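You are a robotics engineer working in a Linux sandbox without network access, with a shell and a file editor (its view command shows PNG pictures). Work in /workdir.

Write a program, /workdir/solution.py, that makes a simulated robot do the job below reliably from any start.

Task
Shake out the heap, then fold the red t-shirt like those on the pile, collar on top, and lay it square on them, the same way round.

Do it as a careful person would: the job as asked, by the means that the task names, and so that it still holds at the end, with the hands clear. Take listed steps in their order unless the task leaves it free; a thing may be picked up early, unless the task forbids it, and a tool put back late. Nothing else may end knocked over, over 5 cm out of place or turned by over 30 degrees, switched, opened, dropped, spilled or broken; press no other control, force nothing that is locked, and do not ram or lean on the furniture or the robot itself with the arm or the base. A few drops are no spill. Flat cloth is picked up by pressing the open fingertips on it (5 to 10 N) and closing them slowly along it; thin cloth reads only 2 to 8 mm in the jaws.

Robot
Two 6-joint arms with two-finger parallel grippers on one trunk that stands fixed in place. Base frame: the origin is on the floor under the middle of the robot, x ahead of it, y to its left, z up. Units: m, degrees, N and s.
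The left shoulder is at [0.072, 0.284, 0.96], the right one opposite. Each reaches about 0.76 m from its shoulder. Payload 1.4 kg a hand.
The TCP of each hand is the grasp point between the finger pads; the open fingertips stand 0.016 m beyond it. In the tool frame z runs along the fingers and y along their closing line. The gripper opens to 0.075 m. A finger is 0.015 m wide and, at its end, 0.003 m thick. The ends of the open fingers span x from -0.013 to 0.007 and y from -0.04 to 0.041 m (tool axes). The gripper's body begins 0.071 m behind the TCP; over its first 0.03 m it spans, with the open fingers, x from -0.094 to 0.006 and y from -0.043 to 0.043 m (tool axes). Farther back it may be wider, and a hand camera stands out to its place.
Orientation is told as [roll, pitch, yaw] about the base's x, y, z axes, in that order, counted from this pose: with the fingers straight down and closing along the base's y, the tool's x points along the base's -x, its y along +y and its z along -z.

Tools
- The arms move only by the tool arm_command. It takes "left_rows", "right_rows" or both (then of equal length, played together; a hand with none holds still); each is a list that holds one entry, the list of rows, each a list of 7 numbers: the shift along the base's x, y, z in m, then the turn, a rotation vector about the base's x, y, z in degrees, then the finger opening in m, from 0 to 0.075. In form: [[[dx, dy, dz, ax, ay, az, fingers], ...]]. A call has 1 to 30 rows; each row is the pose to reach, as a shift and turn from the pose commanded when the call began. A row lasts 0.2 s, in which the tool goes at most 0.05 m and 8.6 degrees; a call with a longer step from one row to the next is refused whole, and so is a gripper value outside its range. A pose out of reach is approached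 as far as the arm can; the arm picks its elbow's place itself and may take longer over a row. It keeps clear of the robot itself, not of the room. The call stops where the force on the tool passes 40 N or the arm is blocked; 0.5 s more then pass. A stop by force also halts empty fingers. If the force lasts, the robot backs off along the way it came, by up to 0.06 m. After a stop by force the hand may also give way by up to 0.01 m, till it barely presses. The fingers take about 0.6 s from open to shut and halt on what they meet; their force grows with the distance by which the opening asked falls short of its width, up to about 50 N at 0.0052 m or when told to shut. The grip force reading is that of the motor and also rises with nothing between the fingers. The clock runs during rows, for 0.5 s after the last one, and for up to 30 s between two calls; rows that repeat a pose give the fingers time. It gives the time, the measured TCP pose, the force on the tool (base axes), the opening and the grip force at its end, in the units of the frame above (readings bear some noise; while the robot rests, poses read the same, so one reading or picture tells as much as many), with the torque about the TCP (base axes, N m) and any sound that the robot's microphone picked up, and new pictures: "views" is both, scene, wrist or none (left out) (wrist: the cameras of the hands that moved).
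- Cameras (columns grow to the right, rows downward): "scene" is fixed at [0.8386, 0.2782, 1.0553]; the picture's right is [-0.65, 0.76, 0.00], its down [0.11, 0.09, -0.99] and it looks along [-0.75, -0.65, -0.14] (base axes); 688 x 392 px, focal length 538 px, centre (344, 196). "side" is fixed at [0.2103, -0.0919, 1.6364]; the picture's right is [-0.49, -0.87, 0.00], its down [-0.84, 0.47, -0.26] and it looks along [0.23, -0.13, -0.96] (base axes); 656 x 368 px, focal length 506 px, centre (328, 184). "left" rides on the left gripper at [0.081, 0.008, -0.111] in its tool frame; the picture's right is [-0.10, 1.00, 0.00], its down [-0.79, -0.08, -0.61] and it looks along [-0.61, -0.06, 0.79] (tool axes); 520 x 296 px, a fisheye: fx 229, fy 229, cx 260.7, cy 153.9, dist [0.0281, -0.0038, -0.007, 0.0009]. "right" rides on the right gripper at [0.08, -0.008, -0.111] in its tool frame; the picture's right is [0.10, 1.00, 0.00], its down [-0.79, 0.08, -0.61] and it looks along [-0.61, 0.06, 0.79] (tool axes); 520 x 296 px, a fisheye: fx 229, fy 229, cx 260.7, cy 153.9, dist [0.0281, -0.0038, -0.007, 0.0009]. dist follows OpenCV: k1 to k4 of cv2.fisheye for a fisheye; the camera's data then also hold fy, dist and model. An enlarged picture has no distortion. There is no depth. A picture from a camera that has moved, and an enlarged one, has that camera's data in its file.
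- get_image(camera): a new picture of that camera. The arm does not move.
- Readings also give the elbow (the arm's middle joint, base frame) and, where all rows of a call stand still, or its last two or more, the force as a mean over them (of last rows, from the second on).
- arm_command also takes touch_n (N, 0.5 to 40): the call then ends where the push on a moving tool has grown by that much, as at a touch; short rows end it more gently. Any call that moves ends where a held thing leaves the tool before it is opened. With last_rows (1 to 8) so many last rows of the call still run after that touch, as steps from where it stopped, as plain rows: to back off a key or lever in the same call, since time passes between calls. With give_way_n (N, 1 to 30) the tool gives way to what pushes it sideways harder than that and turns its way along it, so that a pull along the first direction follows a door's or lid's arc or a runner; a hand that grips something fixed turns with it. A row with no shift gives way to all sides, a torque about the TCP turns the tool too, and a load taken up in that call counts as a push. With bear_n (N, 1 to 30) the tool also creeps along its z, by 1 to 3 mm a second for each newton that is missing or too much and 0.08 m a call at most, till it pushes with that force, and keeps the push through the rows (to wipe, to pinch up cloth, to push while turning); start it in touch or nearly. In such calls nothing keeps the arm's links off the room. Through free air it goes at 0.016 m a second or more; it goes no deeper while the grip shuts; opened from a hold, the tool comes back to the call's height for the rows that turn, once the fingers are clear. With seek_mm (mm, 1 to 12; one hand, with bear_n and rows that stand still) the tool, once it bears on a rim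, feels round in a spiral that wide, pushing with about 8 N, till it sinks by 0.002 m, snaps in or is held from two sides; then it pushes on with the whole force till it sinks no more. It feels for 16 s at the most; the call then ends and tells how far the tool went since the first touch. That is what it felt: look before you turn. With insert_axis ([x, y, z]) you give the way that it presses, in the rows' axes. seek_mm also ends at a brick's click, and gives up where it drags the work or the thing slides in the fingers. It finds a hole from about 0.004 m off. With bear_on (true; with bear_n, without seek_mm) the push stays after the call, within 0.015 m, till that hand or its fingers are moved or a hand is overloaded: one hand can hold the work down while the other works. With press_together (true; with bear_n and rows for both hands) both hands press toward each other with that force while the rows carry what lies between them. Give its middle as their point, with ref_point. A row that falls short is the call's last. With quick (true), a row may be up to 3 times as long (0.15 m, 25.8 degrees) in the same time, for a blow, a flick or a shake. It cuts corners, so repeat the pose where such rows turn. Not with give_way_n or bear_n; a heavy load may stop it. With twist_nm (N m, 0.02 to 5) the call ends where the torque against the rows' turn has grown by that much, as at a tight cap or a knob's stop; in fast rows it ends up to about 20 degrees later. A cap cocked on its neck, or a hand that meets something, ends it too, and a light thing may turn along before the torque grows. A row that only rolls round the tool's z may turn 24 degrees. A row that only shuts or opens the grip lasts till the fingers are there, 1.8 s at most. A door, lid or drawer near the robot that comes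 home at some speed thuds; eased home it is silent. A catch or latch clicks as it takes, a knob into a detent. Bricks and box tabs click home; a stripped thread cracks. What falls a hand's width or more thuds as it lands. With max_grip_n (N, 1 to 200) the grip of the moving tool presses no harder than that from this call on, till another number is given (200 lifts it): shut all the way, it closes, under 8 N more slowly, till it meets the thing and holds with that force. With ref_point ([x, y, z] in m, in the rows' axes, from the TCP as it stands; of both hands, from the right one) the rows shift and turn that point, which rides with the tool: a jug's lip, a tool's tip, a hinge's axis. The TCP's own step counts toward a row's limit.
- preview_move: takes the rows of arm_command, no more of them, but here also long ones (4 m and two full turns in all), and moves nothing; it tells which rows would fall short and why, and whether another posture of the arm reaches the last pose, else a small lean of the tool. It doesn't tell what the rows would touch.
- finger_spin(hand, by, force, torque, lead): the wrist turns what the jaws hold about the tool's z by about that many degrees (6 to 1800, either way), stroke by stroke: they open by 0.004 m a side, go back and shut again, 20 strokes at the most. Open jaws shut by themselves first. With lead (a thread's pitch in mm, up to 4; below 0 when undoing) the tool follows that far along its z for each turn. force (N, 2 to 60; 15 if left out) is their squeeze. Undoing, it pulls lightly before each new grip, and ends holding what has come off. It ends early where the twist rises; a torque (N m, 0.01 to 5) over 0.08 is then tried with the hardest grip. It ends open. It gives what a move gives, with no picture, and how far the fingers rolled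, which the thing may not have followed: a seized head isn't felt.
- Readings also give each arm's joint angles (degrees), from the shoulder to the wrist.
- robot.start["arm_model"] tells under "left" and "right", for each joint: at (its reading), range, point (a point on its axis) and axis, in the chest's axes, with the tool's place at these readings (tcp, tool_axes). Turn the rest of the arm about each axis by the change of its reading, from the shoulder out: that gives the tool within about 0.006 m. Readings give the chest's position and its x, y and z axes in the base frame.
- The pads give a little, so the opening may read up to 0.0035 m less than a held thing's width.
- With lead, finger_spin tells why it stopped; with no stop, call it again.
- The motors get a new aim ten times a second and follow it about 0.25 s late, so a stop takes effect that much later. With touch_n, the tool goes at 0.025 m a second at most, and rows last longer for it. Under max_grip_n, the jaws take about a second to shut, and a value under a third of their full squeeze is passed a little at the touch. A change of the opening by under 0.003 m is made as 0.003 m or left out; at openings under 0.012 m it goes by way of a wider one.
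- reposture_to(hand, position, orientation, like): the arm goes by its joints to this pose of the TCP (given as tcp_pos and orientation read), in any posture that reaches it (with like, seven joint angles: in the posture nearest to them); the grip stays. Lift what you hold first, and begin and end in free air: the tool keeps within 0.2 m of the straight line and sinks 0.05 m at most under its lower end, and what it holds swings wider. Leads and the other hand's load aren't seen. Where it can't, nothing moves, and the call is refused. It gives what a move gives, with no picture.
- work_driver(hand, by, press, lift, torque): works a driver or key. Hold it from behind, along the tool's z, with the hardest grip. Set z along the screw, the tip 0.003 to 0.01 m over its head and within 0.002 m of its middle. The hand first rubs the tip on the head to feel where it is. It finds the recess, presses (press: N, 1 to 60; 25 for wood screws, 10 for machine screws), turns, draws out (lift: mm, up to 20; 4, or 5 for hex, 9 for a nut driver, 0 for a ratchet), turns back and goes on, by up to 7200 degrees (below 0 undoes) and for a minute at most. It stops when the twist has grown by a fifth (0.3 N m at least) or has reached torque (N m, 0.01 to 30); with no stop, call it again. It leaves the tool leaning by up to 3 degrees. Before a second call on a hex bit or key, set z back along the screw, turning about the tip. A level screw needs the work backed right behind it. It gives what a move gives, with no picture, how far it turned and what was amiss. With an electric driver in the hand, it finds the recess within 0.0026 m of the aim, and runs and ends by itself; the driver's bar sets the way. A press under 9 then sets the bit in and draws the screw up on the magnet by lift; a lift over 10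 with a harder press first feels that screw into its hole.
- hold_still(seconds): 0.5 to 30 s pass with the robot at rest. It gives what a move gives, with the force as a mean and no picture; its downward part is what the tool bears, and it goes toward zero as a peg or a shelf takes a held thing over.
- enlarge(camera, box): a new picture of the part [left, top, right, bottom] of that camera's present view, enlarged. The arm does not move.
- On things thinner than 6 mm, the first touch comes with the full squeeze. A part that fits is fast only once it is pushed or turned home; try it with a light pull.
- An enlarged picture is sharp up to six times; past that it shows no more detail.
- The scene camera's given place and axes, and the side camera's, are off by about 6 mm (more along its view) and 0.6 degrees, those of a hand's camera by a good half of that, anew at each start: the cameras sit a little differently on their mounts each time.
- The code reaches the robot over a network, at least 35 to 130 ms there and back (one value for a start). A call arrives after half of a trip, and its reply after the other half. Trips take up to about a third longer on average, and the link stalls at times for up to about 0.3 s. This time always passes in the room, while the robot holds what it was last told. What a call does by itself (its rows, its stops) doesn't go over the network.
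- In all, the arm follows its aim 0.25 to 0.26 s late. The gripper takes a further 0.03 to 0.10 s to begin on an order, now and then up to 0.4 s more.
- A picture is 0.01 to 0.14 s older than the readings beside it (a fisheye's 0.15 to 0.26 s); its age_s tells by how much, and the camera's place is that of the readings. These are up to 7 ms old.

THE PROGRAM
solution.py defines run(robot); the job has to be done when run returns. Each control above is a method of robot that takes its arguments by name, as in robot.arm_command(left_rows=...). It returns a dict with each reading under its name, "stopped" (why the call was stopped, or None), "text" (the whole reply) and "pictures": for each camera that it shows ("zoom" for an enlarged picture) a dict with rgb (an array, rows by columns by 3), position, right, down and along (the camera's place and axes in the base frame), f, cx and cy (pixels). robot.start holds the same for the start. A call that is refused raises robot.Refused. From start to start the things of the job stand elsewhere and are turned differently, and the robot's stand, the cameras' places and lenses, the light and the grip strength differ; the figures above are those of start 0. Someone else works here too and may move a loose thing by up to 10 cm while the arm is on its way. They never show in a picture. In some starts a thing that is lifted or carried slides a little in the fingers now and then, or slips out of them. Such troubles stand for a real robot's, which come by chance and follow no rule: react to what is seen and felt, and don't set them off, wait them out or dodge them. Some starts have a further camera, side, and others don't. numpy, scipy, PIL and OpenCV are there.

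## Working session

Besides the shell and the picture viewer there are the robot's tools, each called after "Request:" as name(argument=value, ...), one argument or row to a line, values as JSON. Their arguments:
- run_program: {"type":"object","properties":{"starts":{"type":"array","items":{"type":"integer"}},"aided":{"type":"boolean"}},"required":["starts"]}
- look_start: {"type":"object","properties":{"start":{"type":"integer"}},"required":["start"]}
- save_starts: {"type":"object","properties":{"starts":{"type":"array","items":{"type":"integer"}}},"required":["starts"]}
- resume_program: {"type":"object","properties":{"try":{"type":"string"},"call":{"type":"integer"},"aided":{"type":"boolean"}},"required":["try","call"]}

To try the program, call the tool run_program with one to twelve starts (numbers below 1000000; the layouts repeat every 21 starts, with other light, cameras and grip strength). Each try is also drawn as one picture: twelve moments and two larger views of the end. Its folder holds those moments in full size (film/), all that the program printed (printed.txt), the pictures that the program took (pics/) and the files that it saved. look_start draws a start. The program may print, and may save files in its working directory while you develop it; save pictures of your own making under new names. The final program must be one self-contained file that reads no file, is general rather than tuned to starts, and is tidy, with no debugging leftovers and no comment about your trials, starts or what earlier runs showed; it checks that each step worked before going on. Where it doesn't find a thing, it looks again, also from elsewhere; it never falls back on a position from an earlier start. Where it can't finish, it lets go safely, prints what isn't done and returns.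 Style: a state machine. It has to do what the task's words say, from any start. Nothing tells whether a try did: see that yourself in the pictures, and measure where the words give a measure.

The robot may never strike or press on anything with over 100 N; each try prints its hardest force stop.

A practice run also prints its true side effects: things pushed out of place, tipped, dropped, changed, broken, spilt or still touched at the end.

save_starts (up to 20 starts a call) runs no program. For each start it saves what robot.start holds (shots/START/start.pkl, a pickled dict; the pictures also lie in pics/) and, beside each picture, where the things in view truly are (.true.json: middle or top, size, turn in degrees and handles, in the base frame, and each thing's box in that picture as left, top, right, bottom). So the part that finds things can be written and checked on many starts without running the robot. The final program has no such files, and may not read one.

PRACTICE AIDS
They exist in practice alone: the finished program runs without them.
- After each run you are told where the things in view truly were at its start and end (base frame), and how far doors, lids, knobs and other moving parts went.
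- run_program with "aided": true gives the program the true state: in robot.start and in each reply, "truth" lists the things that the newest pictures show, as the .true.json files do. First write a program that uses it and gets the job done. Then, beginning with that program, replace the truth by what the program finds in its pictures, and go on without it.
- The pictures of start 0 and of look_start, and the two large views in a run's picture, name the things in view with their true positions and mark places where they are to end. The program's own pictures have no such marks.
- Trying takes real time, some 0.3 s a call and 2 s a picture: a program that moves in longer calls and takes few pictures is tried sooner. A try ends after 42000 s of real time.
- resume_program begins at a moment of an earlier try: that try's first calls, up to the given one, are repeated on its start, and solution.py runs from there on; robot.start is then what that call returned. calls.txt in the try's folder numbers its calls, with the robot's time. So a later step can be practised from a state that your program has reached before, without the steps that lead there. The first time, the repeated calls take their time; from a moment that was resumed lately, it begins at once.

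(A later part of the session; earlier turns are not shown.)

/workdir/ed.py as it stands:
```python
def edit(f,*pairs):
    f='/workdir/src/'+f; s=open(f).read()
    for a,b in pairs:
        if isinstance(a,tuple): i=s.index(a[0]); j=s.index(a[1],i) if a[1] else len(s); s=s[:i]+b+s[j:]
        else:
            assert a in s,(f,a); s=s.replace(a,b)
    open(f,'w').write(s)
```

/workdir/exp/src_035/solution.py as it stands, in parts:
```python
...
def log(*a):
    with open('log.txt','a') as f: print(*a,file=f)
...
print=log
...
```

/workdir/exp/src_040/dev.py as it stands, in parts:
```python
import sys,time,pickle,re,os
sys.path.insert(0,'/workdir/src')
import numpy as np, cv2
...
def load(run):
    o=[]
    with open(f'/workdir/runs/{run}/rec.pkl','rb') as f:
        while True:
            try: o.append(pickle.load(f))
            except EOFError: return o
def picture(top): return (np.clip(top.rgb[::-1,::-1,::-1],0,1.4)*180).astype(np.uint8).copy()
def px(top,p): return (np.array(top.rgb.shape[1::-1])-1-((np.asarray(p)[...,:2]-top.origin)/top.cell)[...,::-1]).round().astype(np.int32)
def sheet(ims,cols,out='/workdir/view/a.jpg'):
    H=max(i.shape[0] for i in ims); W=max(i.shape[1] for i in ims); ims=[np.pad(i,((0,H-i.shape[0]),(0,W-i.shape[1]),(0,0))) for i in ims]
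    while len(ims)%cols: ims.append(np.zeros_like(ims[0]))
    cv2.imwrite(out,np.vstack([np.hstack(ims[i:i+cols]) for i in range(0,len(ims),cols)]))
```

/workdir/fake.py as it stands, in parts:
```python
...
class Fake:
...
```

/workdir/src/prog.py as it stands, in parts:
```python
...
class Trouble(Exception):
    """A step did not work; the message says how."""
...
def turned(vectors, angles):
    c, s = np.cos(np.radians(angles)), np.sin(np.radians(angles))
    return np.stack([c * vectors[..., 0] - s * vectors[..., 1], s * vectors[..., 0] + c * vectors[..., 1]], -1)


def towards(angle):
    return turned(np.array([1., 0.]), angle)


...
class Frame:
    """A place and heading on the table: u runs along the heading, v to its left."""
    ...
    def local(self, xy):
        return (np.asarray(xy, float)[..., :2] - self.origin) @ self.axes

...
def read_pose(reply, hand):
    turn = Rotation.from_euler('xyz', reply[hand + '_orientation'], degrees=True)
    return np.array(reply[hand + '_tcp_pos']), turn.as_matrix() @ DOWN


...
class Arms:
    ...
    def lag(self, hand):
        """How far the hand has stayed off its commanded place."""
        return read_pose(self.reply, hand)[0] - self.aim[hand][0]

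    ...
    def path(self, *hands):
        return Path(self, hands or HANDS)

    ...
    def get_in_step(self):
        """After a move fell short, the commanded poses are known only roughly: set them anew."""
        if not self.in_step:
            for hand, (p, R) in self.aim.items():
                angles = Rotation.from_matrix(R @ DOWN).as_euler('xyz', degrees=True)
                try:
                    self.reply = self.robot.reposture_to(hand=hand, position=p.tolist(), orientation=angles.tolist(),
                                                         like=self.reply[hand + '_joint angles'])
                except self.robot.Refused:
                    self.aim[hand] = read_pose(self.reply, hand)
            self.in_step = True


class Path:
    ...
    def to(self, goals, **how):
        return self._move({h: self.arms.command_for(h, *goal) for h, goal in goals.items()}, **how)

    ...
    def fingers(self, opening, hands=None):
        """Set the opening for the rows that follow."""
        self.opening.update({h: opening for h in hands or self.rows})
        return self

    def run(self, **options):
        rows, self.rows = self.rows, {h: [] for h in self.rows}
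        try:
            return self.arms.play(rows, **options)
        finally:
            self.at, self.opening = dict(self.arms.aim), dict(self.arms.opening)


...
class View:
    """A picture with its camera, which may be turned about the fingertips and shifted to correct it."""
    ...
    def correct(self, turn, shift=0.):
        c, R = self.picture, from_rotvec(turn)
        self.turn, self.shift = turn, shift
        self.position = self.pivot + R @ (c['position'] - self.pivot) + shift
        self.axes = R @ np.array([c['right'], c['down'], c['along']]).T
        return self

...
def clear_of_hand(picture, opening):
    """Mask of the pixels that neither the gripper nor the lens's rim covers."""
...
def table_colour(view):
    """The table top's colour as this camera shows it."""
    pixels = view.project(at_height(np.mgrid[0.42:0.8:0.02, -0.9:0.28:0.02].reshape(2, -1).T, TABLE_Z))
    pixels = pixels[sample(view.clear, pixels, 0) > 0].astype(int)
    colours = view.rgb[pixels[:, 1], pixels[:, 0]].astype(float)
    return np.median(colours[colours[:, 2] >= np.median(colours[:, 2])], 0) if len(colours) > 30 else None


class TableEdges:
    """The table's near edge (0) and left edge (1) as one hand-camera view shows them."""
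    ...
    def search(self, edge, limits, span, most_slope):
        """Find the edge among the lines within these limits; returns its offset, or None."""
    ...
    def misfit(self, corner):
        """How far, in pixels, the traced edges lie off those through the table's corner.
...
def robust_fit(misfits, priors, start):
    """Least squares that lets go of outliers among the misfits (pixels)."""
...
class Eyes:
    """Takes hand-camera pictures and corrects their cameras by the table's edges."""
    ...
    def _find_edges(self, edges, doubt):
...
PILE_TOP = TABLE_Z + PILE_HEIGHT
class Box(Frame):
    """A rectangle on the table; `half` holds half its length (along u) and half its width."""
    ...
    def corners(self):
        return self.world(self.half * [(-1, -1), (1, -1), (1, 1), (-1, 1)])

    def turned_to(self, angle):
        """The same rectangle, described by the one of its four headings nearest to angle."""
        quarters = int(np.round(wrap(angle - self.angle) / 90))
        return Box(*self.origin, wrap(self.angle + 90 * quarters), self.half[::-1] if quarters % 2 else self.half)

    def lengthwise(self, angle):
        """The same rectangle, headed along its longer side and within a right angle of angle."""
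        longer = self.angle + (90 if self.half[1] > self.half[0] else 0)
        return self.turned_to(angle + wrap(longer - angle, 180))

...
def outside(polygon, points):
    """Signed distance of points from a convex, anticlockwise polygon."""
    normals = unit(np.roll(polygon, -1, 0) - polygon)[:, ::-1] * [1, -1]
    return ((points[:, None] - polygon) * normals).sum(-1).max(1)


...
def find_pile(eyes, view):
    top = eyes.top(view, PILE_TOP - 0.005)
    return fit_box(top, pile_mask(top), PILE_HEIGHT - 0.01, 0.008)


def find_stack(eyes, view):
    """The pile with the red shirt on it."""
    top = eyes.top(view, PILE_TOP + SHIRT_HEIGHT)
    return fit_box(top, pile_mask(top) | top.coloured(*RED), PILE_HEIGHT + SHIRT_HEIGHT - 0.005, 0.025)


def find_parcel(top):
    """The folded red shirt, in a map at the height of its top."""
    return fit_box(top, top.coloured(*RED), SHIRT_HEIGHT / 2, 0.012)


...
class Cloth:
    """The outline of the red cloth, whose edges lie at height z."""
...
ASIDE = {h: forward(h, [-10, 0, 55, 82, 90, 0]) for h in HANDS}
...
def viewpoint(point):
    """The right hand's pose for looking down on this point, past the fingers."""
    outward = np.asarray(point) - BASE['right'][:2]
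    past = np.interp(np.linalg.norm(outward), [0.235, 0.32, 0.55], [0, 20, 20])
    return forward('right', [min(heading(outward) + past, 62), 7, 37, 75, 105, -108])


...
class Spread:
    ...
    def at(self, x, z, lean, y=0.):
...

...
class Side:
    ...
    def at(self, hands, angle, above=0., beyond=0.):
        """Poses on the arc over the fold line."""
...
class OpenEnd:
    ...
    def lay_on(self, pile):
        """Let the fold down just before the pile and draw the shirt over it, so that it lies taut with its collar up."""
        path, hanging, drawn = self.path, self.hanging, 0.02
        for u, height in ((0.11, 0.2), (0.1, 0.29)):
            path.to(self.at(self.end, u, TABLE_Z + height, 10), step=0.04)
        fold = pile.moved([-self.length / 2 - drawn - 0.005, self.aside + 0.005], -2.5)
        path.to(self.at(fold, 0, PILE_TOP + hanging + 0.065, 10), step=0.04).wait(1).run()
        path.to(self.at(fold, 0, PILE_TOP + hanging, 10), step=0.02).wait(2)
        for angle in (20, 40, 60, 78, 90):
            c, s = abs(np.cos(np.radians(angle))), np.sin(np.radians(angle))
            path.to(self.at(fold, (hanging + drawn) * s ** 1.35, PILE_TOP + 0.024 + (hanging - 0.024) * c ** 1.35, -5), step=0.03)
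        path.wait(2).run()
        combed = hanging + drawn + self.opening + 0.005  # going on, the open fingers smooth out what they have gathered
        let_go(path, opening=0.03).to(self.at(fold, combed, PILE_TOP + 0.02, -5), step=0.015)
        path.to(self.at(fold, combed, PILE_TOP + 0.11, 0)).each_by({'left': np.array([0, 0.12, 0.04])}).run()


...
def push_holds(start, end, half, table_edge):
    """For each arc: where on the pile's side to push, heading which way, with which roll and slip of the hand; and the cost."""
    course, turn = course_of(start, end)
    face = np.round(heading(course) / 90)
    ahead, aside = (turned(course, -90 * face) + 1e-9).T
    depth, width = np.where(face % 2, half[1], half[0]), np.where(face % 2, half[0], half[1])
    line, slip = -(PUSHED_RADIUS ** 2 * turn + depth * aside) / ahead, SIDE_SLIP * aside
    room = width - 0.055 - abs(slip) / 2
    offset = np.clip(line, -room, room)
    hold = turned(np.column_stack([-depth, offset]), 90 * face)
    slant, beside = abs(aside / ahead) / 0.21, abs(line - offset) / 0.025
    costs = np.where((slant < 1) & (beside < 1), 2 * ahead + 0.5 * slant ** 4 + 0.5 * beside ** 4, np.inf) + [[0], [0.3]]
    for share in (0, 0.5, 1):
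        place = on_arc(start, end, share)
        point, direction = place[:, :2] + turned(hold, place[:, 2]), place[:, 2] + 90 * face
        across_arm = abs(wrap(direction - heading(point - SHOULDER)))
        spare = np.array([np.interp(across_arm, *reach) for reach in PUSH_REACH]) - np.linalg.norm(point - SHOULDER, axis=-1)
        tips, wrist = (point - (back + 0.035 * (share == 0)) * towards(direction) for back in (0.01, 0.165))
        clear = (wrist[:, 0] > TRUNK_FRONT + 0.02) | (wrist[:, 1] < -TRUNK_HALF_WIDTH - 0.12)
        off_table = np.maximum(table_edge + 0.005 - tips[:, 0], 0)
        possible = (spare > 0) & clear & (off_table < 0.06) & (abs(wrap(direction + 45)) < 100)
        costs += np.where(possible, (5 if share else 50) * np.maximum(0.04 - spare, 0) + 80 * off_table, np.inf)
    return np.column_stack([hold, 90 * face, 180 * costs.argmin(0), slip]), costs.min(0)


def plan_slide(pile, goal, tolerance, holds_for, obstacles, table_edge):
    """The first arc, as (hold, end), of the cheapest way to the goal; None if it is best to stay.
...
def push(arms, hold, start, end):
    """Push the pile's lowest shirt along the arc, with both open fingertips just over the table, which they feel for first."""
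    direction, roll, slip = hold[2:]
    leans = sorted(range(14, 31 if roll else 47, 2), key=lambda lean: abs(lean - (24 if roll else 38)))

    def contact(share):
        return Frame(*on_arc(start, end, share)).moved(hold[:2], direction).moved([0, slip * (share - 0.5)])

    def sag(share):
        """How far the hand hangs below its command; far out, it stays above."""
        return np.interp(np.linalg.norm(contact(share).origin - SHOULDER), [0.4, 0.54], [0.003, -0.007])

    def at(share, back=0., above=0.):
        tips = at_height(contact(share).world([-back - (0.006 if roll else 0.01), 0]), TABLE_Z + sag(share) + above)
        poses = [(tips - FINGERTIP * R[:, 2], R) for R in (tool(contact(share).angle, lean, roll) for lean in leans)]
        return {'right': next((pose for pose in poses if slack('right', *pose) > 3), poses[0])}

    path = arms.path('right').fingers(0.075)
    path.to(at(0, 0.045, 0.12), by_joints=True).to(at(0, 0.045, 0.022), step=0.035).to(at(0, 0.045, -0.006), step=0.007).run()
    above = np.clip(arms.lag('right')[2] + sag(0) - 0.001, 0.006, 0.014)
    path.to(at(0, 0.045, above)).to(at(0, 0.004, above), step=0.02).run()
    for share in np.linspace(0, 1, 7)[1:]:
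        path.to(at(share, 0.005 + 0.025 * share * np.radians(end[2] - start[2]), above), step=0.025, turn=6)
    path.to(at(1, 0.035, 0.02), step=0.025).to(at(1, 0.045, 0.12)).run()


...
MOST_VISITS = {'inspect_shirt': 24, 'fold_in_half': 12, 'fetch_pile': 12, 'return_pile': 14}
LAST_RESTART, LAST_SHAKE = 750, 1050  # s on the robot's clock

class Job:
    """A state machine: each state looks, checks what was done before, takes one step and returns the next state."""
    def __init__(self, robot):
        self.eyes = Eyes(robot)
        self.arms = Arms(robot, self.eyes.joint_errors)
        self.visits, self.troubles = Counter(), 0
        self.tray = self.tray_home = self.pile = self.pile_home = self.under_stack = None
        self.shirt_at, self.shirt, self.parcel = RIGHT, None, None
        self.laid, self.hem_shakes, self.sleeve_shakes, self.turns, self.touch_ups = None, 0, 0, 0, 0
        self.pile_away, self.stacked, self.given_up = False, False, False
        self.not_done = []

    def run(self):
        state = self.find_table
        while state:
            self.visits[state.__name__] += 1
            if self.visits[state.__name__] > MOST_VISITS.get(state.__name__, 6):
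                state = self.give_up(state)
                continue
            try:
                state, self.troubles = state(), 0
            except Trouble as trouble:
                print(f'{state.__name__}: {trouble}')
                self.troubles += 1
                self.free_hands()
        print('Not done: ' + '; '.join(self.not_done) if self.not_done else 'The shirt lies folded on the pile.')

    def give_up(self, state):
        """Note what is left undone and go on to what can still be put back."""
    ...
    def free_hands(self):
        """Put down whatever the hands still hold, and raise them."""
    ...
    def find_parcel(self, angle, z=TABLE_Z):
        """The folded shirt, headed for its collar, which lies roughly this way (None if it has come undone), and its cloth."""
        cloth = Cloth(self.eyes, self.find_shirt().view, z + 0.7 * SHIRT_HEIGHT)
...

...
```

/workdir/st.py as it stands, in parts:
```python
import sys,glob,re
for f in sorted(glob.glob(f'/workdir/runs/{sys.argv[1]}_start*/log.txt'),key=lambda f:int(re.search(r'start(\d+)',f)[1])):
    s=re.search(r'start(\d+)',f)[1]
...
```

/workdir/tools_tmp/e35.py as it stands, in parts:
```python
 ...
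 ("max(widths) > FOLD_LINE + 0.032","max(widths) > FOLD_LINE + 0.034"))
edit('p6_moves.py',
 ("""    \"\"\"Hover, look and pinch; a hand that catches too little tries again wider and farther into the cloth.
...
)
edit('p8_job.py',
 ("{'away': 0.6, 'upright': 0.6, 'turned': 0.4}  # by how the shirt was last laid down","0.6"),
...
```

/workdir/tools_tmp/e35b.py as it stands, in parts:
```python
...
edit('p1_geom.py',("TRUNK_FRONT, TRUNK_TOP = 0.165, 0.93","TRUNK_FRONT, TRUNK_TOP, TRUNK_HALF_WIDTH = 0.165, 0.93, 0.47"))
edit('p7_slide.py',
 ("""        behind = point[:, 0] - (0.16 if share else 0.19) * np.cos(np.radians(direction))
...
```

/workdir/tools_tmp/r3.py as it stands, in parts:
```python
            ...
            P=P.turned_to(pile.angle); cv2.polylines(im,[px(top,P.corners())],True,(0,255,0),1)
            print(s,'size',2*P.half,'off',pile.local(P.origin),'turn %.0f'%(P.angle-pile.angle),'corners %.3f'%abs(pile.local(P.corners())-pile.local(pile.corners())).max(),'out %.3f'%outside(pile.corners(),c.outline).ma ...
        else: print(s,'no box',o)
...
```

View /workdir/runs/041_start312/film/10_585s.png

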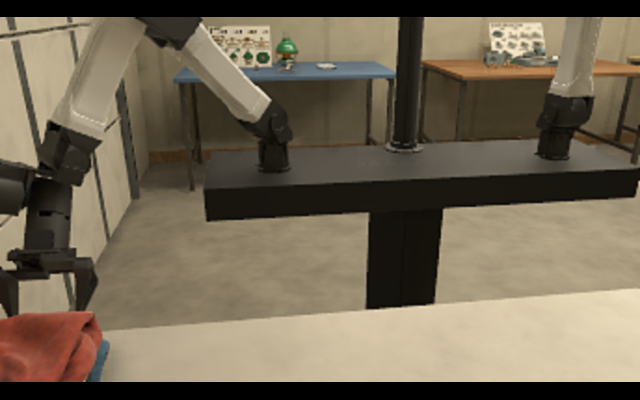

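```bash
cd /workdir; for d in runs/041_*; do echo $d $(stat -c %y $d/film.png | cut -c12-19) $(stat -c %y $d/solution.py | cut -c12-19); done; ls runs/041_start295/pics/*.png | xargs -n1 basename | tr '\n' ' '; cat > /tmp/t1.py <<'EOF'
"""t1.py RUN : stacks of a tidy run, from its pictures"""
import sys,glob,json,os; sys.path.insert(0,'/workdir/src')
from prog import *
from dev import picture,px,sheet
np.set_printoptions(precision=3,suppress=True)
EDGE={**dict.fromkeys((7,8,12,14,15),.2),**dict.fromkeys((1,2,3,9,13,16,17,19),.25),**dict.fromkeys((0,5,6,11,20),.3),4:.35,10:.35,18:.4}
def view(f):
    c=json.load(open(f[:-4]+'.json')); c={k:np.array(v) if isinstance(v,list) else v for k,v in c.items()}; c['rgb']=cv2.imread(f)[...,::-1].copy()
    v=View.__new__(View); v.picture,v.rgb,v.hand=c,c['rgb'],'right'; v.pivot=c['position']+.137*c['along']; v.clear=clear_of_hand(c,0.); return v.correct(np.zeros(3))
ims=[];ends=[]
for d in sorted(glob.glob(f'/workdir/runs/{sys.argv[1]}_start*')):
    s=int(d.split('start')[1]); F=sorted(glob.glob(d+'/pics/*.png')); E=Eyes(None)
    high=[f for f in F if f.endswith('right.png') and json.load(open(f[:-4]+'.json'))['position'][2]>1.3]
    z=[f for f in F if 'zoom' in f][-1]; k=max(i for i,f in enumerate(high) if f<z)
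    v0=view(high[0]); E.white['right']=table_colour(v0); E.corner=np.array([EDGE[s%21],.35]); e=TableEdges(v0,E.white['right']); left=e.search(1,(.15,.6),(E.corner[0]+.04,E.corner[0]+.45),.16)
    turn0=np.zeros(3)
    def fit(f):
        v=view(f); e=TableEdges(v,E.white['right'])
        for doubt in(.07,.03):
            E._find_edges(e,doubt); t0=v.turn
            def m(x): v.correct(t0+x[:3],x[3:]/1000); return e.misfit(E.corner)
            robust_fit(m,lambda x:np.r_[(t0+x[:3])/3,x[3:]/3],np.zeros(6))
        return v
    try:
        pile=find_pile(E,fit(high[k-2])).lengthwise(0); v=fit(high[k]); c=Cloth(E,v,PILE_TOP+.014); P=find_parcel(c.top).turned_to(pile.angle); x,y=pile.origin
        top=E.top(v,c.top.z,(x-.16,x+.16,y-.14,y+.14),.0009); im=picture(top); cv2.polylines(im,[px(top,pile.corners())],True,(255,0,0),1); cv2.putText(im,str(s),(2,12),0,.45,(255,0,0),1); ims.append(im)
        print(s,s%21,'pile',2*pile.half,'red',2*P.half,'off',pile.local(P.origin),'turn %+.0f'%(P.angle-pile.angle),'corners %.3f'%abs(pile.local(P.corners())-pile.local(pile.corners())).max(),'own %.3f'%outside(P.corners(),c.outline).max())
        v=fit(high[-1]); S=find_stack(E,v); x,y=S.origin; top=E.top(v,PILE_TOP+.014,(x-.16,x+.16,y-.14,y+.14),.0009); im=picture(top); cv2.putText(im,f'{s} end',(2,12),0,.45,(255,0,0),1); ends.append(im)
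    except Exception as ex: print(s,repr(ex))
sheet(ims,4); sheet(ends,4,'/workdir/view/b.jpg')
EOF
timeout 500 python3 /tmp/t1.py 041; cp /tmp/t1.py tools_tmp/
```

```text
runs/041_start295 00:00:00 09:31:11
runs/041_start296 00:00:00 09:31:42
runs/041_start300 00:00:00 09:31:41
runs/041_start302 00:00:00 09:31:42
runs/041_start303 00:00:00 09:31:39
runs/041_start306 00:00:00 09:31:42
runs/041_start307 00:00:00 09:31:11
runs/041_start309 00:00:00 09:31:11
runs/041_start311 00:00:00 09:31:11
runs/041_start312 00:00:00 09:31:11
runs/041_start313 00:00:00 09:31:11
runs/041_start314 00:00:00 09:31:42
000_left.png 000_right.png 000_scene.png 000_side.png 001_left.png 001_right.png 003_left.png 003_right.png 009_right.png 011_right.png 012_left.png 012_right.png 028_left.png 028_right.png 030_left.png 030_right.png 042_left.png 042_right.png 044_zoom.png 045_right.png 046_left.png 046_right.png 051_left.png 051_right.png 056_left.png 056_right.png 058_left.png 058_right.png 062_left.png 062_right.png 068_left.png 068_right.png 069_left.png 069_right.png 077_left.png 077_right.png 079_right.png 085_right.png 087_right.png 088_zoom.png 089_zoom.png 093_right.png 097_right.png 098_right.png 099_left.png 099_right.png 103_left.png 103_right.png 108_left.png 108_right.png 109_zoom.png 110_right.png 115_right.png 120_right.png 125_right.png 126_right.png 131_right.png 136_right.png 137_right.png 295 1 pile [0.21  0.177] red [0.205 0.182] off [-0.002  0.005] turn -4 corners 0.014 own 0.011
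296 2 pile [0.21  0.178] red [0.204 0.178] off [-0.011 -0.007] turn +0 corners 0.014 own 0.007
300 6 pile [0.204 0.173] red [0.21  0.172] off [-0.01  -0.004] turn -2 corners 0.015 own 0.006
302 8 pile [0.201 0.169] red [0.202 0.175] off [0.012 0.001] turn -1 corners 0.014 own 0.003
303 9 pile [0.208 0.175] red [0.206 0.175] off [ 0.012 -0.005] turn +3 corners 0.018 own 0.005
306 12 pile [0.213 0.18 ] red [0.209 0.181] off [ 0.004 -0.008] turn +3 corners 0.015 own 0.012
307 13 pile [0.209 0.176] red [0.209 0.184] off [ 0.007 -0.002] turn -2 corners 0.011 own 0.004
309 15 pile [0.212 0.178] red [0.211 0.19 ] off [-0.001  0.001] turn -5 corners 0.016 own 0.004
311 17 pile [0.203 0.171] red [0.202 0.168] off [ 0.01  -0.004] turn -1 corners 0.012 own 0.005
312 18 pile [0.2  0.17] red [0.21  0.185] off [-0.024 -0.007] turn -5 corners 0.036 own 0.009
313 19 pile [0.207 0.175] red [0.208 0.175] off [-0.    -0.002] turn -2 corners 0.006 own 0.003
314 20 pile [0.206 0.174] red [0.21 0.17] off [0.002 0.002] turn -2 corners 0.008 own 0.005
```

```bash
cd /workdir; cat > /tmp/w9.py <<'EOF'
import re,glob,sys,numpy as np
num=lambda l:[float(x) for x in re.findall(r'-?\d+\.?\d*(?:e[-+]\d+)?',l)]
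rows=[]
for d in sorted(glob.glob('/workdir/runs/03[89]_*')+glob.glob('/workdir/runs/040_*')):
    T=open(d+'/log.txt').read().split('\n'); e=None
    for i,l in enumerate(T):
        if 'plan_slide' in l and '->' in l: e=num(l.split('->')[0])[-1]
        if '> push' in l:
            a=num(l); n=len(a)-6; hold,st=a[:n],a[n:n+3]; C=[]
            for m in T[i+1:]:
                if not m.startswith('#'): break
                C.append(np.array(num(re.search(r'r \[(.*?)\]',m)[1])))
            if len(C)<3: continue
            ang=np.radians(st[2]+hold[2]); u=np.array([np.cos(ang),np.sin(ang)]); c,s=np.cos(np.radians(st[2])),np.sin(np.radians(st[2]))
            x=st[0]+c*hold[0]-s*hold[1]-.055*u[0]
            j=len(C)-2 if 'stopped' not in T[i+len(C)] else len(C)-2
            rows.append((d[-12:],x-e,(C[j]-C[j-1])[:2]@u,C[j-1][2],C[j][2],hold[3],len(C)))
print(len(rows)); W=np.array([r[2] for r in rows]); print(np.sort(W)[:8],np.median(W))
for r in sorted(rows,key=lambda r:r[1])[:14]: print(r[0],'room %.3f went %.3f z %.3f %.3f roll %d n %d'%r[1:])
for roll in(0,180): Z=[r[4] for r in rows if r[5]==roll]; print(roll,np.percentile(Z,[5,25,50,75,95]))
EOF
python3 /tmp/w9.py
```

```text
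120
[0.00741048 0.00914825 0.03214274 0.03336404 0.03393804 0.0339966
 0.03440886 0.03445969] 0.03881701101606776
038_start241 room -6.773 went 0.040 z 0.747 0.758 roll 0 n 3
038_start241 room -6.742 went 0.033 z 0.746 0.753 roll 0 n 3
038_start254 room -6.729 went 0.035 z 0.767 0.772 roll 0 n 3
038_start233 room -6.709 went 0.035 z 0.767 0.772 roll 0 n 3
038_start240 room -6.680 went 0.038 z 0.759 0.766 roll 0 n 3
038_start241 room -6.658 went 0.009 z 0.747 0.749 roll 0 n 3
038_start241 room -6.637 went 0.037 z 0.761 0.765 roll 0 n 3
038_start245 room -6.624 went 0.042 z 0.761 0.766 roll 180 n 3
038_start246 room -6.617 went 0.038 z 0.757 0.760 roll 0 n 4
038_start254 room -6.614 went 0.035 z 0.768 0.770 roll 0 n 3
038_start224 room -6.608 went 0.043 z 0.761 0.763 roll 180 n 3
038_start233 room -6.604 went 0.041 z 0.757 0.759 roll 180 n 3
038_start243 room -6.604 went 0.037 z 0.765 0.775 roll 0 n 3
038_start234 room -6.603 went 0.042 z 0.762 0.765 roll 180 n 3
0 [0.7542 0.759  0.761  0.764  0.77  ]
180 [0.7577 0.7595 0.761  0.7635 0.766 ]
```

View /workdir/view/a.jpg

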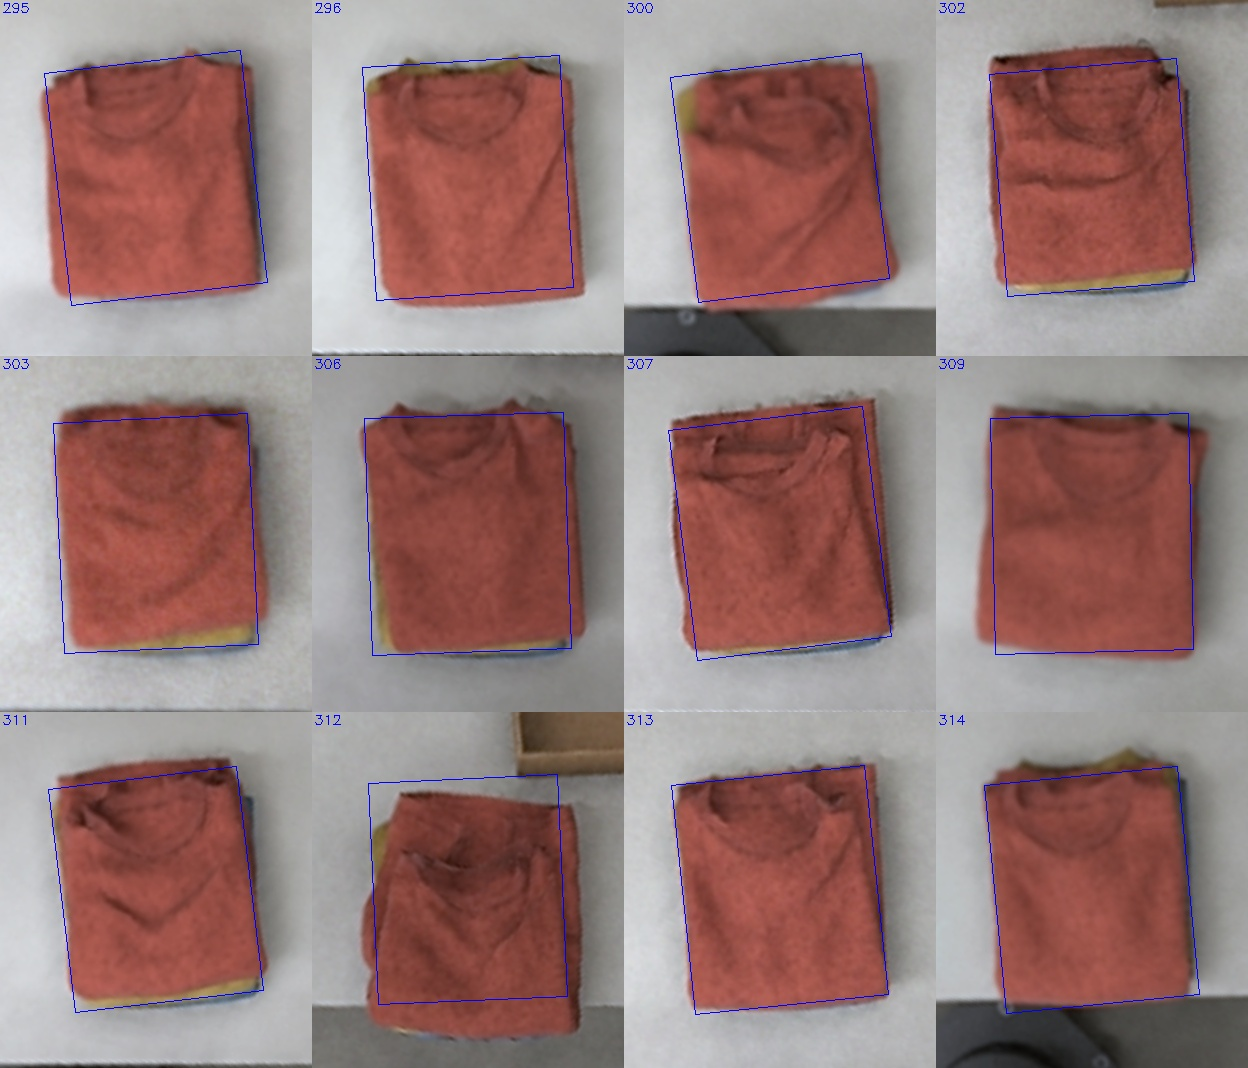

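View /workdir/view/b.jpg

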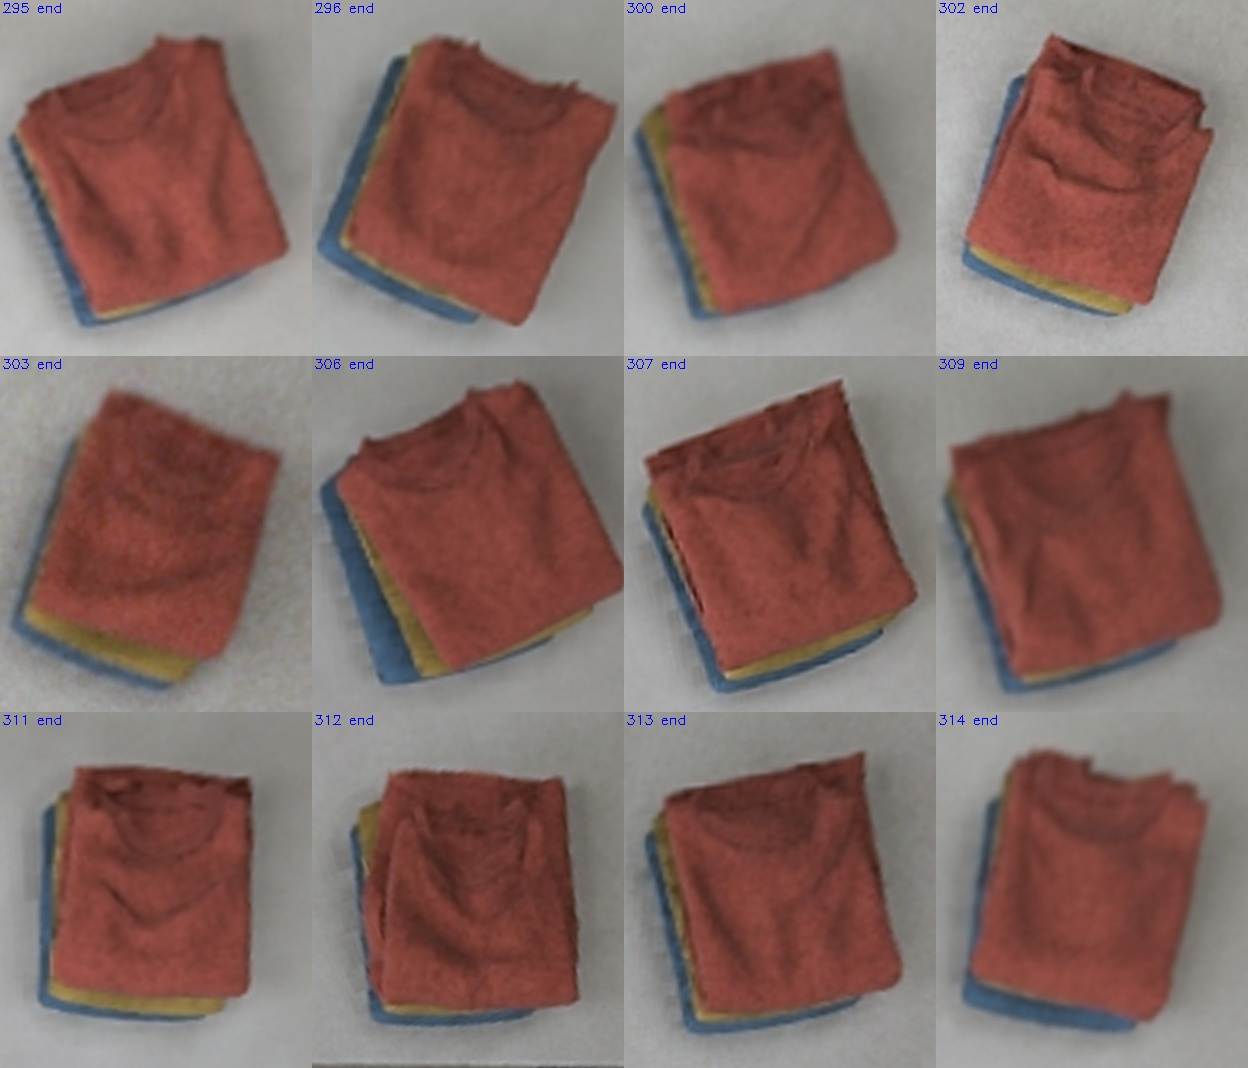

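```bash
cd /workdir; for d in runs/041_*; do echo $d $(stat -c %y $d/printed.txt $d/calls.txt | cut -c12-19) $(stat -c %z $d/film.png | cut -c12-19); done; grep -n "> push" -A5 runs/038_start241/log.txt | cut -c1-190 | tail -32
```

```text
runs/041_start295 11:18:07 00:00:00 11:19:23
runs/041_start296 11:16:45 00:00:00 11:17:58
runs/041_start300 11:58:38 00:00:00 12:00:13
runs/041_start302 11:14:07 00:00:00 11:15:23
runs/041_start303 11:27:00 00:00:00 11:28:14
runs/041_start306 11:24:26 00:00:00 11:25:39
runs/041_start307 12:02:33 00:00:00 12:04:17
runs/041_start309 11:34:45 00:00:00 11:35:55
runs/041_start311 12:11:53 00:00:00 12:13:25
runs/041_start312 12:14:17 00:00:00 12:15:51
runs/041_start313 11:44:27 00:00:00 11:45:50
runs/041_start314 11:54:33 00:00:00 11:55:56
201-#102 t358.2 13s | r [ 0.253 -0.717  0.758] F[-3  3  2] w74.9 g0 
202-#103 t361.0 57s | r [ 0.264 -0.765  0.856] F[ 1 -1 -1] w74.9 g0 
203-== return_pile call 103 t 361 min 89
204-#104 t364.7 11s | r [ 0.345 -0.575  1.339] F[ 1 -1  4] w0.0 g41 
--
207:  > push . [  0.023   0.084 -90.      0.   ] [ 0.437 -0.739 10.747] [ 0.448 -0.792 -0.249]
208-#105 t370.8 14s | r [ 0.431 -0.592  0.754] F[-4  4  8] w74.9 g0 
209-#106 t372.2 13s | r [ 0.438 -0.627  0.757] F[-4  3  1] w74.9 g0 
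210-#107 t375.0 49s | r [ 0.467 -0.642  0.854] F[ 0 -1 -2] w74.9 g0 
211-== return_pile call 107 t 375 min 90
212-#108 t379.7 13s | r [ 0.343 -0.575  1.338] F[ 0 -1 -2] w0.0 g41 
--
215:  > push . [-0.104 -0.006  0.     0.   ] [  0.416  -0.789 -10.19 ] [ 0.547 -0.806 -7.185]
216-#109 t385.0 12s | r [ 0.248 -0.766  0.746] F[ 0 -1  1] w74.9 g0 
217-#110 t386.4 17s | r [ 0.281 -0.771  0.753] F[-3  5  1] w74.9 g0 
218-#111 t389.3 53s | r [ 0.377 -0.788  0.852] F[-2  5 -3] w74.9 g0 
219-== return_pile call 111 t 389 min 92
220-#112 t393.1 9s | r [ 0.371 -0.544  1.338] F[ 2 -1  3] w0.0 g41 
--
223:  > push . [-0.104  0.026 -0.     0.   ] [ 0.502 -0.794  1.747] [ 0.55  -0.804 -5.411]
224-#113 t398.3 11s | r [ 0.331 -0.775  0.747] F[ 1 -3  1] w74.6 g0 
225-#114 t399.7 3s | r [ 0.34  -0.77   0.749] F[-10   7   4] w74.6 g1 
226-#115 t402.5 7s | r [ 0.382 -0.761  0.865] F[ 0  0 -2] w74.6 g0 
227-== return_pile call 115 t 402 min 92
228-#116 t406.2 9s | r [ 0.373 -0.544  1.339] F[-1 -1 -2] w0.0 g38 
--
231:  > push . [-0.104  0.026 -0.     0.   ] [ 0.523 -0.793  3.231] [ 0.553 -0.796 -3.87 ]
232-#117 t411.5 12s | r [ 0.352 -0.779  0.761] F[-2  1  6] w74.6 g0 
233-#118 t413.0 18s | r [ 0.389 -0.776  0.765] F[-5  7  2] w74.6 g0 
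234-#119 t415.8 41s | r [ 0.384 -0.755  0.853] F[-1  5 -2] w74.6 g0 
235-== return_pile call 119 t 416 min 94
236-#120 t419.6 9s | r [ 0.371 -0.538  1.339] F[-4  0 -6] w0.0 g39 
```

```bash
cd /workdir; cat > /tmp/t2.py <<'EOF'
import sys,glob,json,cv2,numpy as np; sys.path.insert(0,'/workdir/src')
from dev import sheet
exec(open('/tmp/t1.py').read().split('ims=[];ends')[0])
ims=[]
for s in sys.argv[2].split(','):
    d=f'/workdir/runs/{sys.argv[1]}_start{s}'; F=sorted(glob.glob(d+'/pics/*.png')); z=[f for f in F if 'zoom' in f][-1]; i=F.index(z)
    seq=[f for f in F[:i] if 'zoom' not in f]; high=[f for f in seq if f.endswith('right.png') and json.load(open(f[:-4]+'.json'))['position'][2]>1.3]
    k=seq.index(high[-2]); print(s,[os.path.basename(f) for f in seq[k:]])
    for f in [high[-2]]+[f for f in seq[k+1:] if json.load(open(f[:-4]+'.json'))['position'][2]<1.1][-4:]:
        im=cv2.imread(f)
        if f in high:
            hsv=cv2.cvtColor(im,cv2.COLOR_BGR2HSV); m=((hsv[...,0]<10)|(hsv[...,0]>172))&(hsv[...,1]>110)&(hsv[...,2]>50); n,l,st,c=cv2.connectedComponentsWithStats(m.astype(np.uint8)); x,y=c[1+st[1:,4].argmax()]
            im=cv2.resize(cv2.getRectSubPix(im,(130,120),(x,y)),(320,296),interpolation=cv2.INTER_CUBIC)
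        else: im=im[:,100:420].copy()
        cv2.putText(im,s+' '+os.path.basename(f)[:-4],(2,12),0,.45,(255,0,0),1); ims.append(im)
sheet(ims,5)
EOF
python3 /tmp/t2.py 041 300,312,307,313
```

```text
300 ['149_right.png', '150_left.png', '150_right.png', '154_left.png', '154_right.png', '158_left.png', '158_right.png']
312 ['148_right.png', '149_left.png', '149_right.png', '153_left.png', '153_right.png', '157_left.png', '157_right.png']
307 ['137_right.png', '138_left.png', '138_right.png', '142_left.png', '142_right.png', '146_left.png', '146_right.png']
313 ['122_right.png', '123_left.png', '123_right.png', '127_left.png', '127_right.png', '131_left.png', '131_right.png']
```

View /workdir/view/a.jpg

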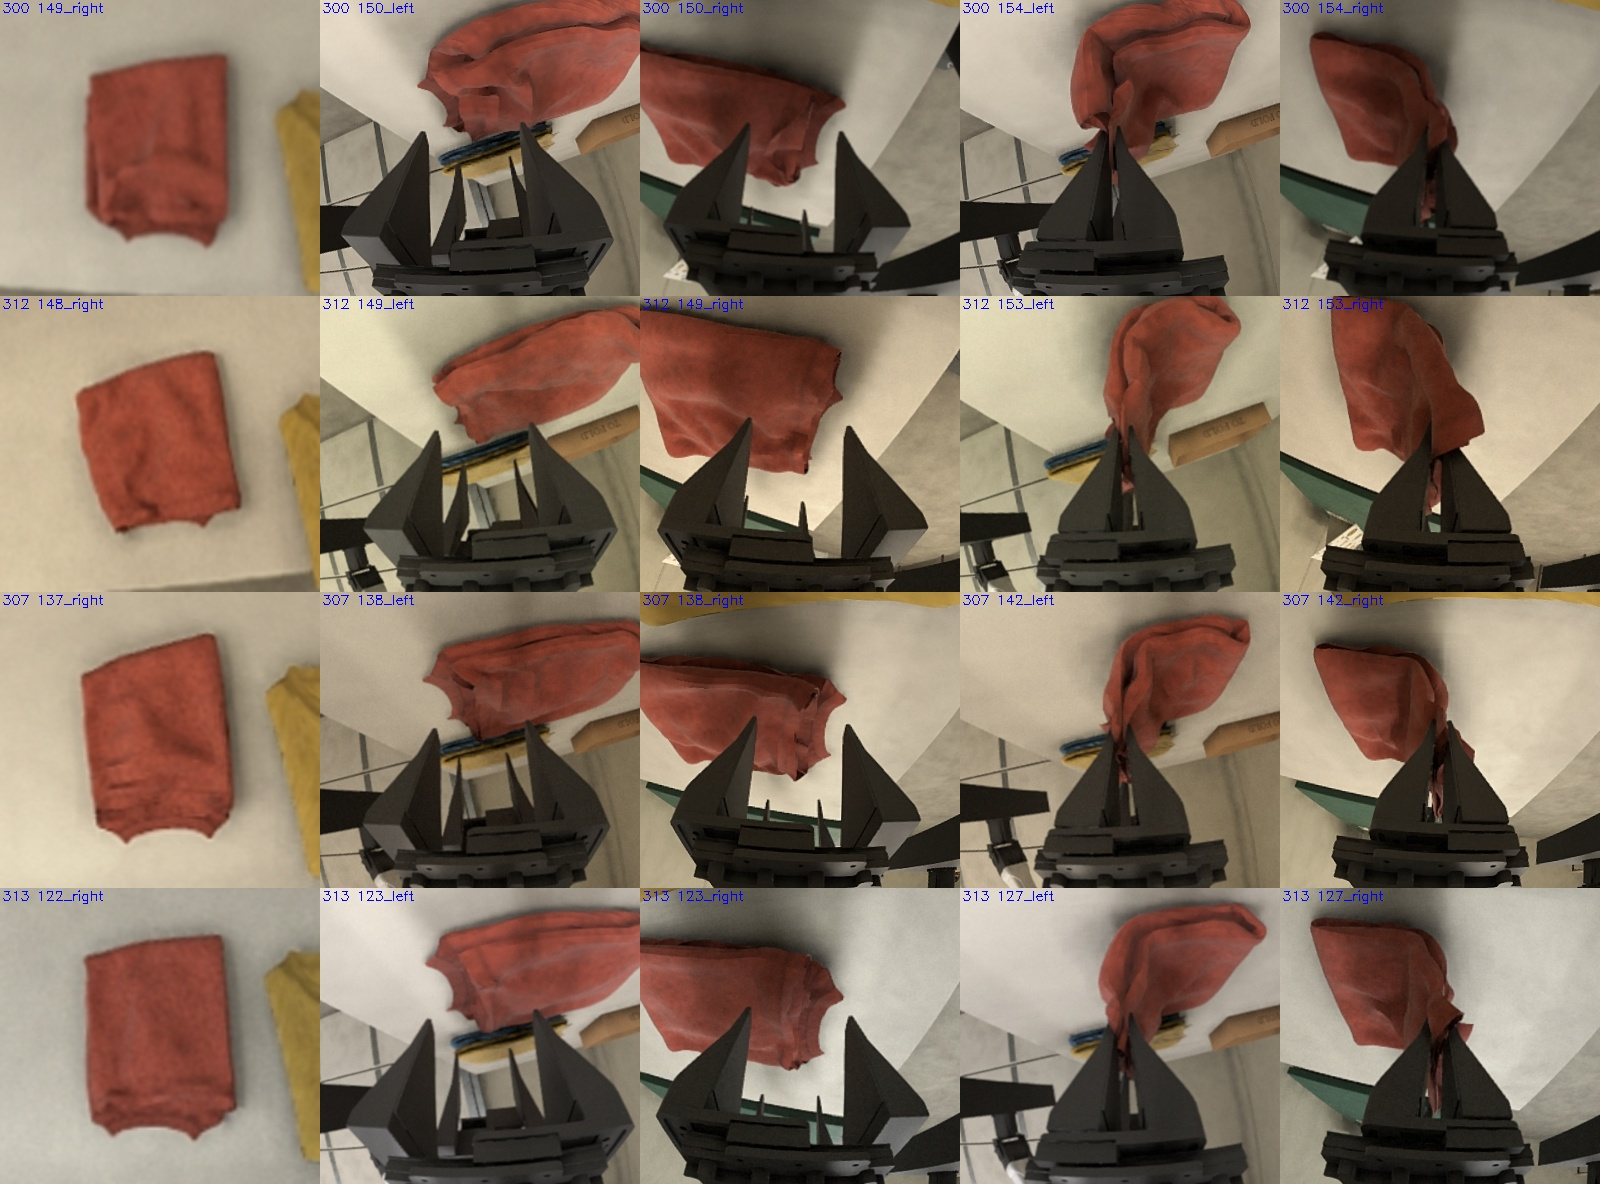

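```bash
cd /workdir; python3 - <<'EOF'
from ed import edit
edit('p7_slide.py',
 ('''    """For each arc: where on the pile's side to push, heading which way, with which roll and slip of the hand; and the cost."""''',
  '''    """For each arc, how to push and the cost.

    How: where on the pile's side, heading which way, with which roll and slip of the hand, and whether it starts over the table.
    """'''),
 ('''    return np.column_stack([hold, 90 * face, 180 * costs.argmin(0), slip]), costs.min(0)''',
  '''    first_tips = start[:, :2] + turned(hold - 0.055 * towards(90 * face), start[:, 2])
    return np.column_stack([hold, 90 * face, 180 * costs.argmin(0), slip, first_tips[:, 0] > table_edge + 0.02]), costs.min(0)'''),
 ('''    """Push the pile's lowest shirt along the arc, with both open fingertips just over the table, which they feel for first."""
    direction, roll, slip = hold[2:]''',
  '''    """Push the pile's lowest shirt along the arc, with both open fingertips just over the table.

    They feel for the table first, unless they come down in front of its edge.
    """
    direction, roll, slip, over_table = hold[2:]'''),
 (("    path = arms.path('right').fingers(0.075)\n","    for share in np.linspace(0, 1, 7)[1:]:"),
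  '''    path = arms.path('right').fingers(0.075).to(at(0, 0.045, 0.12), by_joints=True).to(at(0, 0.045, 0.022), step=0.035)
    if over_table:
        path.to(at(0, 0.045, -0.006), step=0.007)
    behind = Frame(*read_pose(path.run(), 'right')[0][:2], contact(0).angle)
    lowest = np.clip(arms.lag('right')[2] + sag(0) - 0.001, 0.006, 0.014) if over_table else 0.012
    for above in (lowest, lowest + 0.01):
        reply = path.to(at(0, 0.045, above)).to(at(0, 0.004, above), step=0.02).run()
        if behind.local(read_pose(reply, 'right')[0])[0] > 0.02:
            break
    else:
        path.to(at(0, 0.045, above)).run()
        raise Trouble('the fingers are held up before they reach the pile')
'''))
edit('p8_job.py',
 ("LAST_RESTART, LAST_SHAKE","MOST_KNOCKS = 3\nLAST_RESTART, LAST_SHAKE"),
 ("self.visits, self.troubles = Counter(), 0","self.visits, self.knocks, self.troubles = Counter(), Counter(), 0"),
 (("            self.visits[state.__name__] += 1\n","                self.free_hands()\n        print("),
  '''            name = state.__name__
            self.visits[name] += 1
            if self.visits[name] > MOST_VISITS.get(name, 6) or self.knocks[name] >= MOST_KNOCKS:
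                state = self.give_up(state)
                continue
            try:
                state, self.troubles = state(), 0
            except Trouble as trouble:
                print(f'{name}: {trouble}')
                self.troubles += 1
                self.knocks[name] += 'force' in str(trouble)
'''))
edit('p6_moves.py',("self.aside + 0.005], -2.5)","self.aside + 0.005], -2)"))
EOF
python3 build.py; diff solution.py src/prog.py; cat > /tmp/pp.py <<'EOF'
import sys,os; sys.path.insert(0,'/workdir'); os.makedirs('/tmp/fake_start1',exist_ok=True); os.chdir('/tmp/fake_start1')
from fake import *
f=Fake('040_start270:0'); job=Job(f); A=job.arms
tray=Box(.776,-.362,3.8,(.127,.098))
for x,y,a in((.476,-.229,2.2),(.511,-.43,10.5),(.561,-.607,9.9),(.54,-.63,0)):
    A.path().to({'left':ASIDE['left'],'right':viewpoint((x,y))},by_joints=True,opening=0.).run(); f.bad=[]
    P=Box(x,y,a,(.1025,.086)); plan=plan_slide(P,np.array([.715,-.606,1.3]),np.array([.014,.014,7]),push_holds,[tray],.397)
    push(A,plan[0],P.place,plan[1]); print(plan,f.bad)
EOF
python3 /tmp/pp.py; (timeout 300 python3 smoke.py 040_start270 > /tmp/sm_270.txt 2>&1 &); timeout 300 python3 smoke.py 040_start262 > /tmp/sm_262.txt 2>&1; sleep 5; for s in 270 262; do echo $s; grep -c . /tmp/sm_$s.txt; grep "was\|Trouble\|Error\|\[" /tmp/sm_$s.txt | cut -c1-200; done
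```

```text
1269c1269
<         fold = pile.moved([-self.length / 2 - drawn - 0.005, self.aside + 0.005], -2.5)
---
>         fold = pile.moved([-self.length / 2 - drawn - 0.005, self.aside + 0.005], -2)
1375c1375,1378
<     """For each arc: where on the pile's side to push, heading which way, with which roll and slip of the hand; and the cost."""
---
>     """For each arc, how to push and the cost.
> 
>     How: where on the pile's side, heading which way, with which roll and slip of the hand, and whether it starts over the table.
>     """
1396c1399,1400
<     return np.column_stack([hold, 90 * face, 180 * costs.argmin(0), slip]), costs.min(0)
---
>     first_tips = start[:, :2] + turned(hold - 0.055 * towards(90 * face), start[:, 2])
>     return np.column_stack([hold, 90 * face, 180 * costs.argmin(0), slip, first_tips[:, 0] > table_edge + 0.02]), costs.min(0)
1464,1465c1468,1472
<     """Push the pile's lowest shirt along the arc, with both open fingertips just over the table, which they feel for first."""
<     direction, roll, slip = hold[2:]
---
>     """Push the pile's lowest shirt along the arc, with both open fingertips just over the table.
> 
>     They feel for the table first, unless they come down in front of its edge.
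>     """
>     direction, roll, slip, over_table = hold[2:]
1480,1483c1487,1498
<     path = arms.path('right').fingers(0.075)
<     path.to(at(0, 0.045, 0.12), by_joints=True).to(at(0, 0.045, 0.022), step=0.035).to(at(0, 0.045, -0.006), step=0.007).run()
<     above = np.clip(arms.lag('right')[2] + sag(0) - 0.001, 0.006, 0.014)
<     path.to(at(0, 0.045, above)).to(at(0, 0.004, above), step=0.02).run()
---
>     path = arms.path('right').fingers(0.075).to(at(0, 0.045, 0.12), by_joints=True).to(at(0, 0.045, 0.022), step=0.035)
>     if over_table:
>         path.to(at(0, 0.045, -0.006), step=0.007)
>     behind = Frame(*read_pose(path.run(), 'right')[0][:2], contact(0).angle)
>     lowest = np.clip(arms.lag('right')[2] + sag(0) - 0.001, 0.006, 0.014) if over_table else 0.012
>     for above in (lowest, lowest + 0.01):
>         reply = path.to(at(0, 0.045, above)).to(at(0, 0.004, above), step=0.02).run()
>         if behind.local(read_pose(reply, 'right')[0])[0] > 0.02:
>             break
>     else:
>         path.to(at(0, 0.045, above)).run()
>         raise Trouble('the fingers are held up before they reach the pile')
1494a1510
> MOST_KNOCKS = 3
1504c1520
<         self.visits, self.troubles = Counter(), 0
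---
>         self.visits, self.knocks, self.troubles = Counter(), Counter(), 0
1514,1515c1530,1532
<             self.visits[state.__name__] += 1
<             if self.visits[state.__name__] > MOST_VISITS.get(state.__name__, 6):
---
>             name = state.__name__
>             self.visits[name] += 1
>             if self.visits[name] > MOST_VISITS.get(name, 6) or self.knocks[name] >= MOST_KNOCKS:
1521c1538
<                 print(f'{state.__name__}: {trouble}')
---
>                 print(f'{name}: {trouble}')
1522a1540
>                 self.knocks[name] += 'force' in str(trouble)
(array([ -0.009,   0.086, -90.   , 180.   ,   0.014,   1.   ]), array([ 0.518, -0.499, 10.391])) []
(array([ -0.001,   0.086, -90.   ,   0.   ,   0.008,   1.   ]), array([ 0.55 , -0.628,  7.855])) []
(array([-0.102,  0.017, -0.   ,  0.   , -0.016,  0.   ]), array([ 0.711, -0.605,  2.489])) []
(array([-0.102, -0.014,  0.   ,  0.   ,  0.026,  0.   ]), array([ 0.711, -0.607, -0.016])) []
270
30
finish 151 -> None (was )  
262
29
inspect_shirt 10 -> inspect_shirt   ['call 11 arm 0.054@24 body 0.114@24l']
finish 126 -> None (was )  
```

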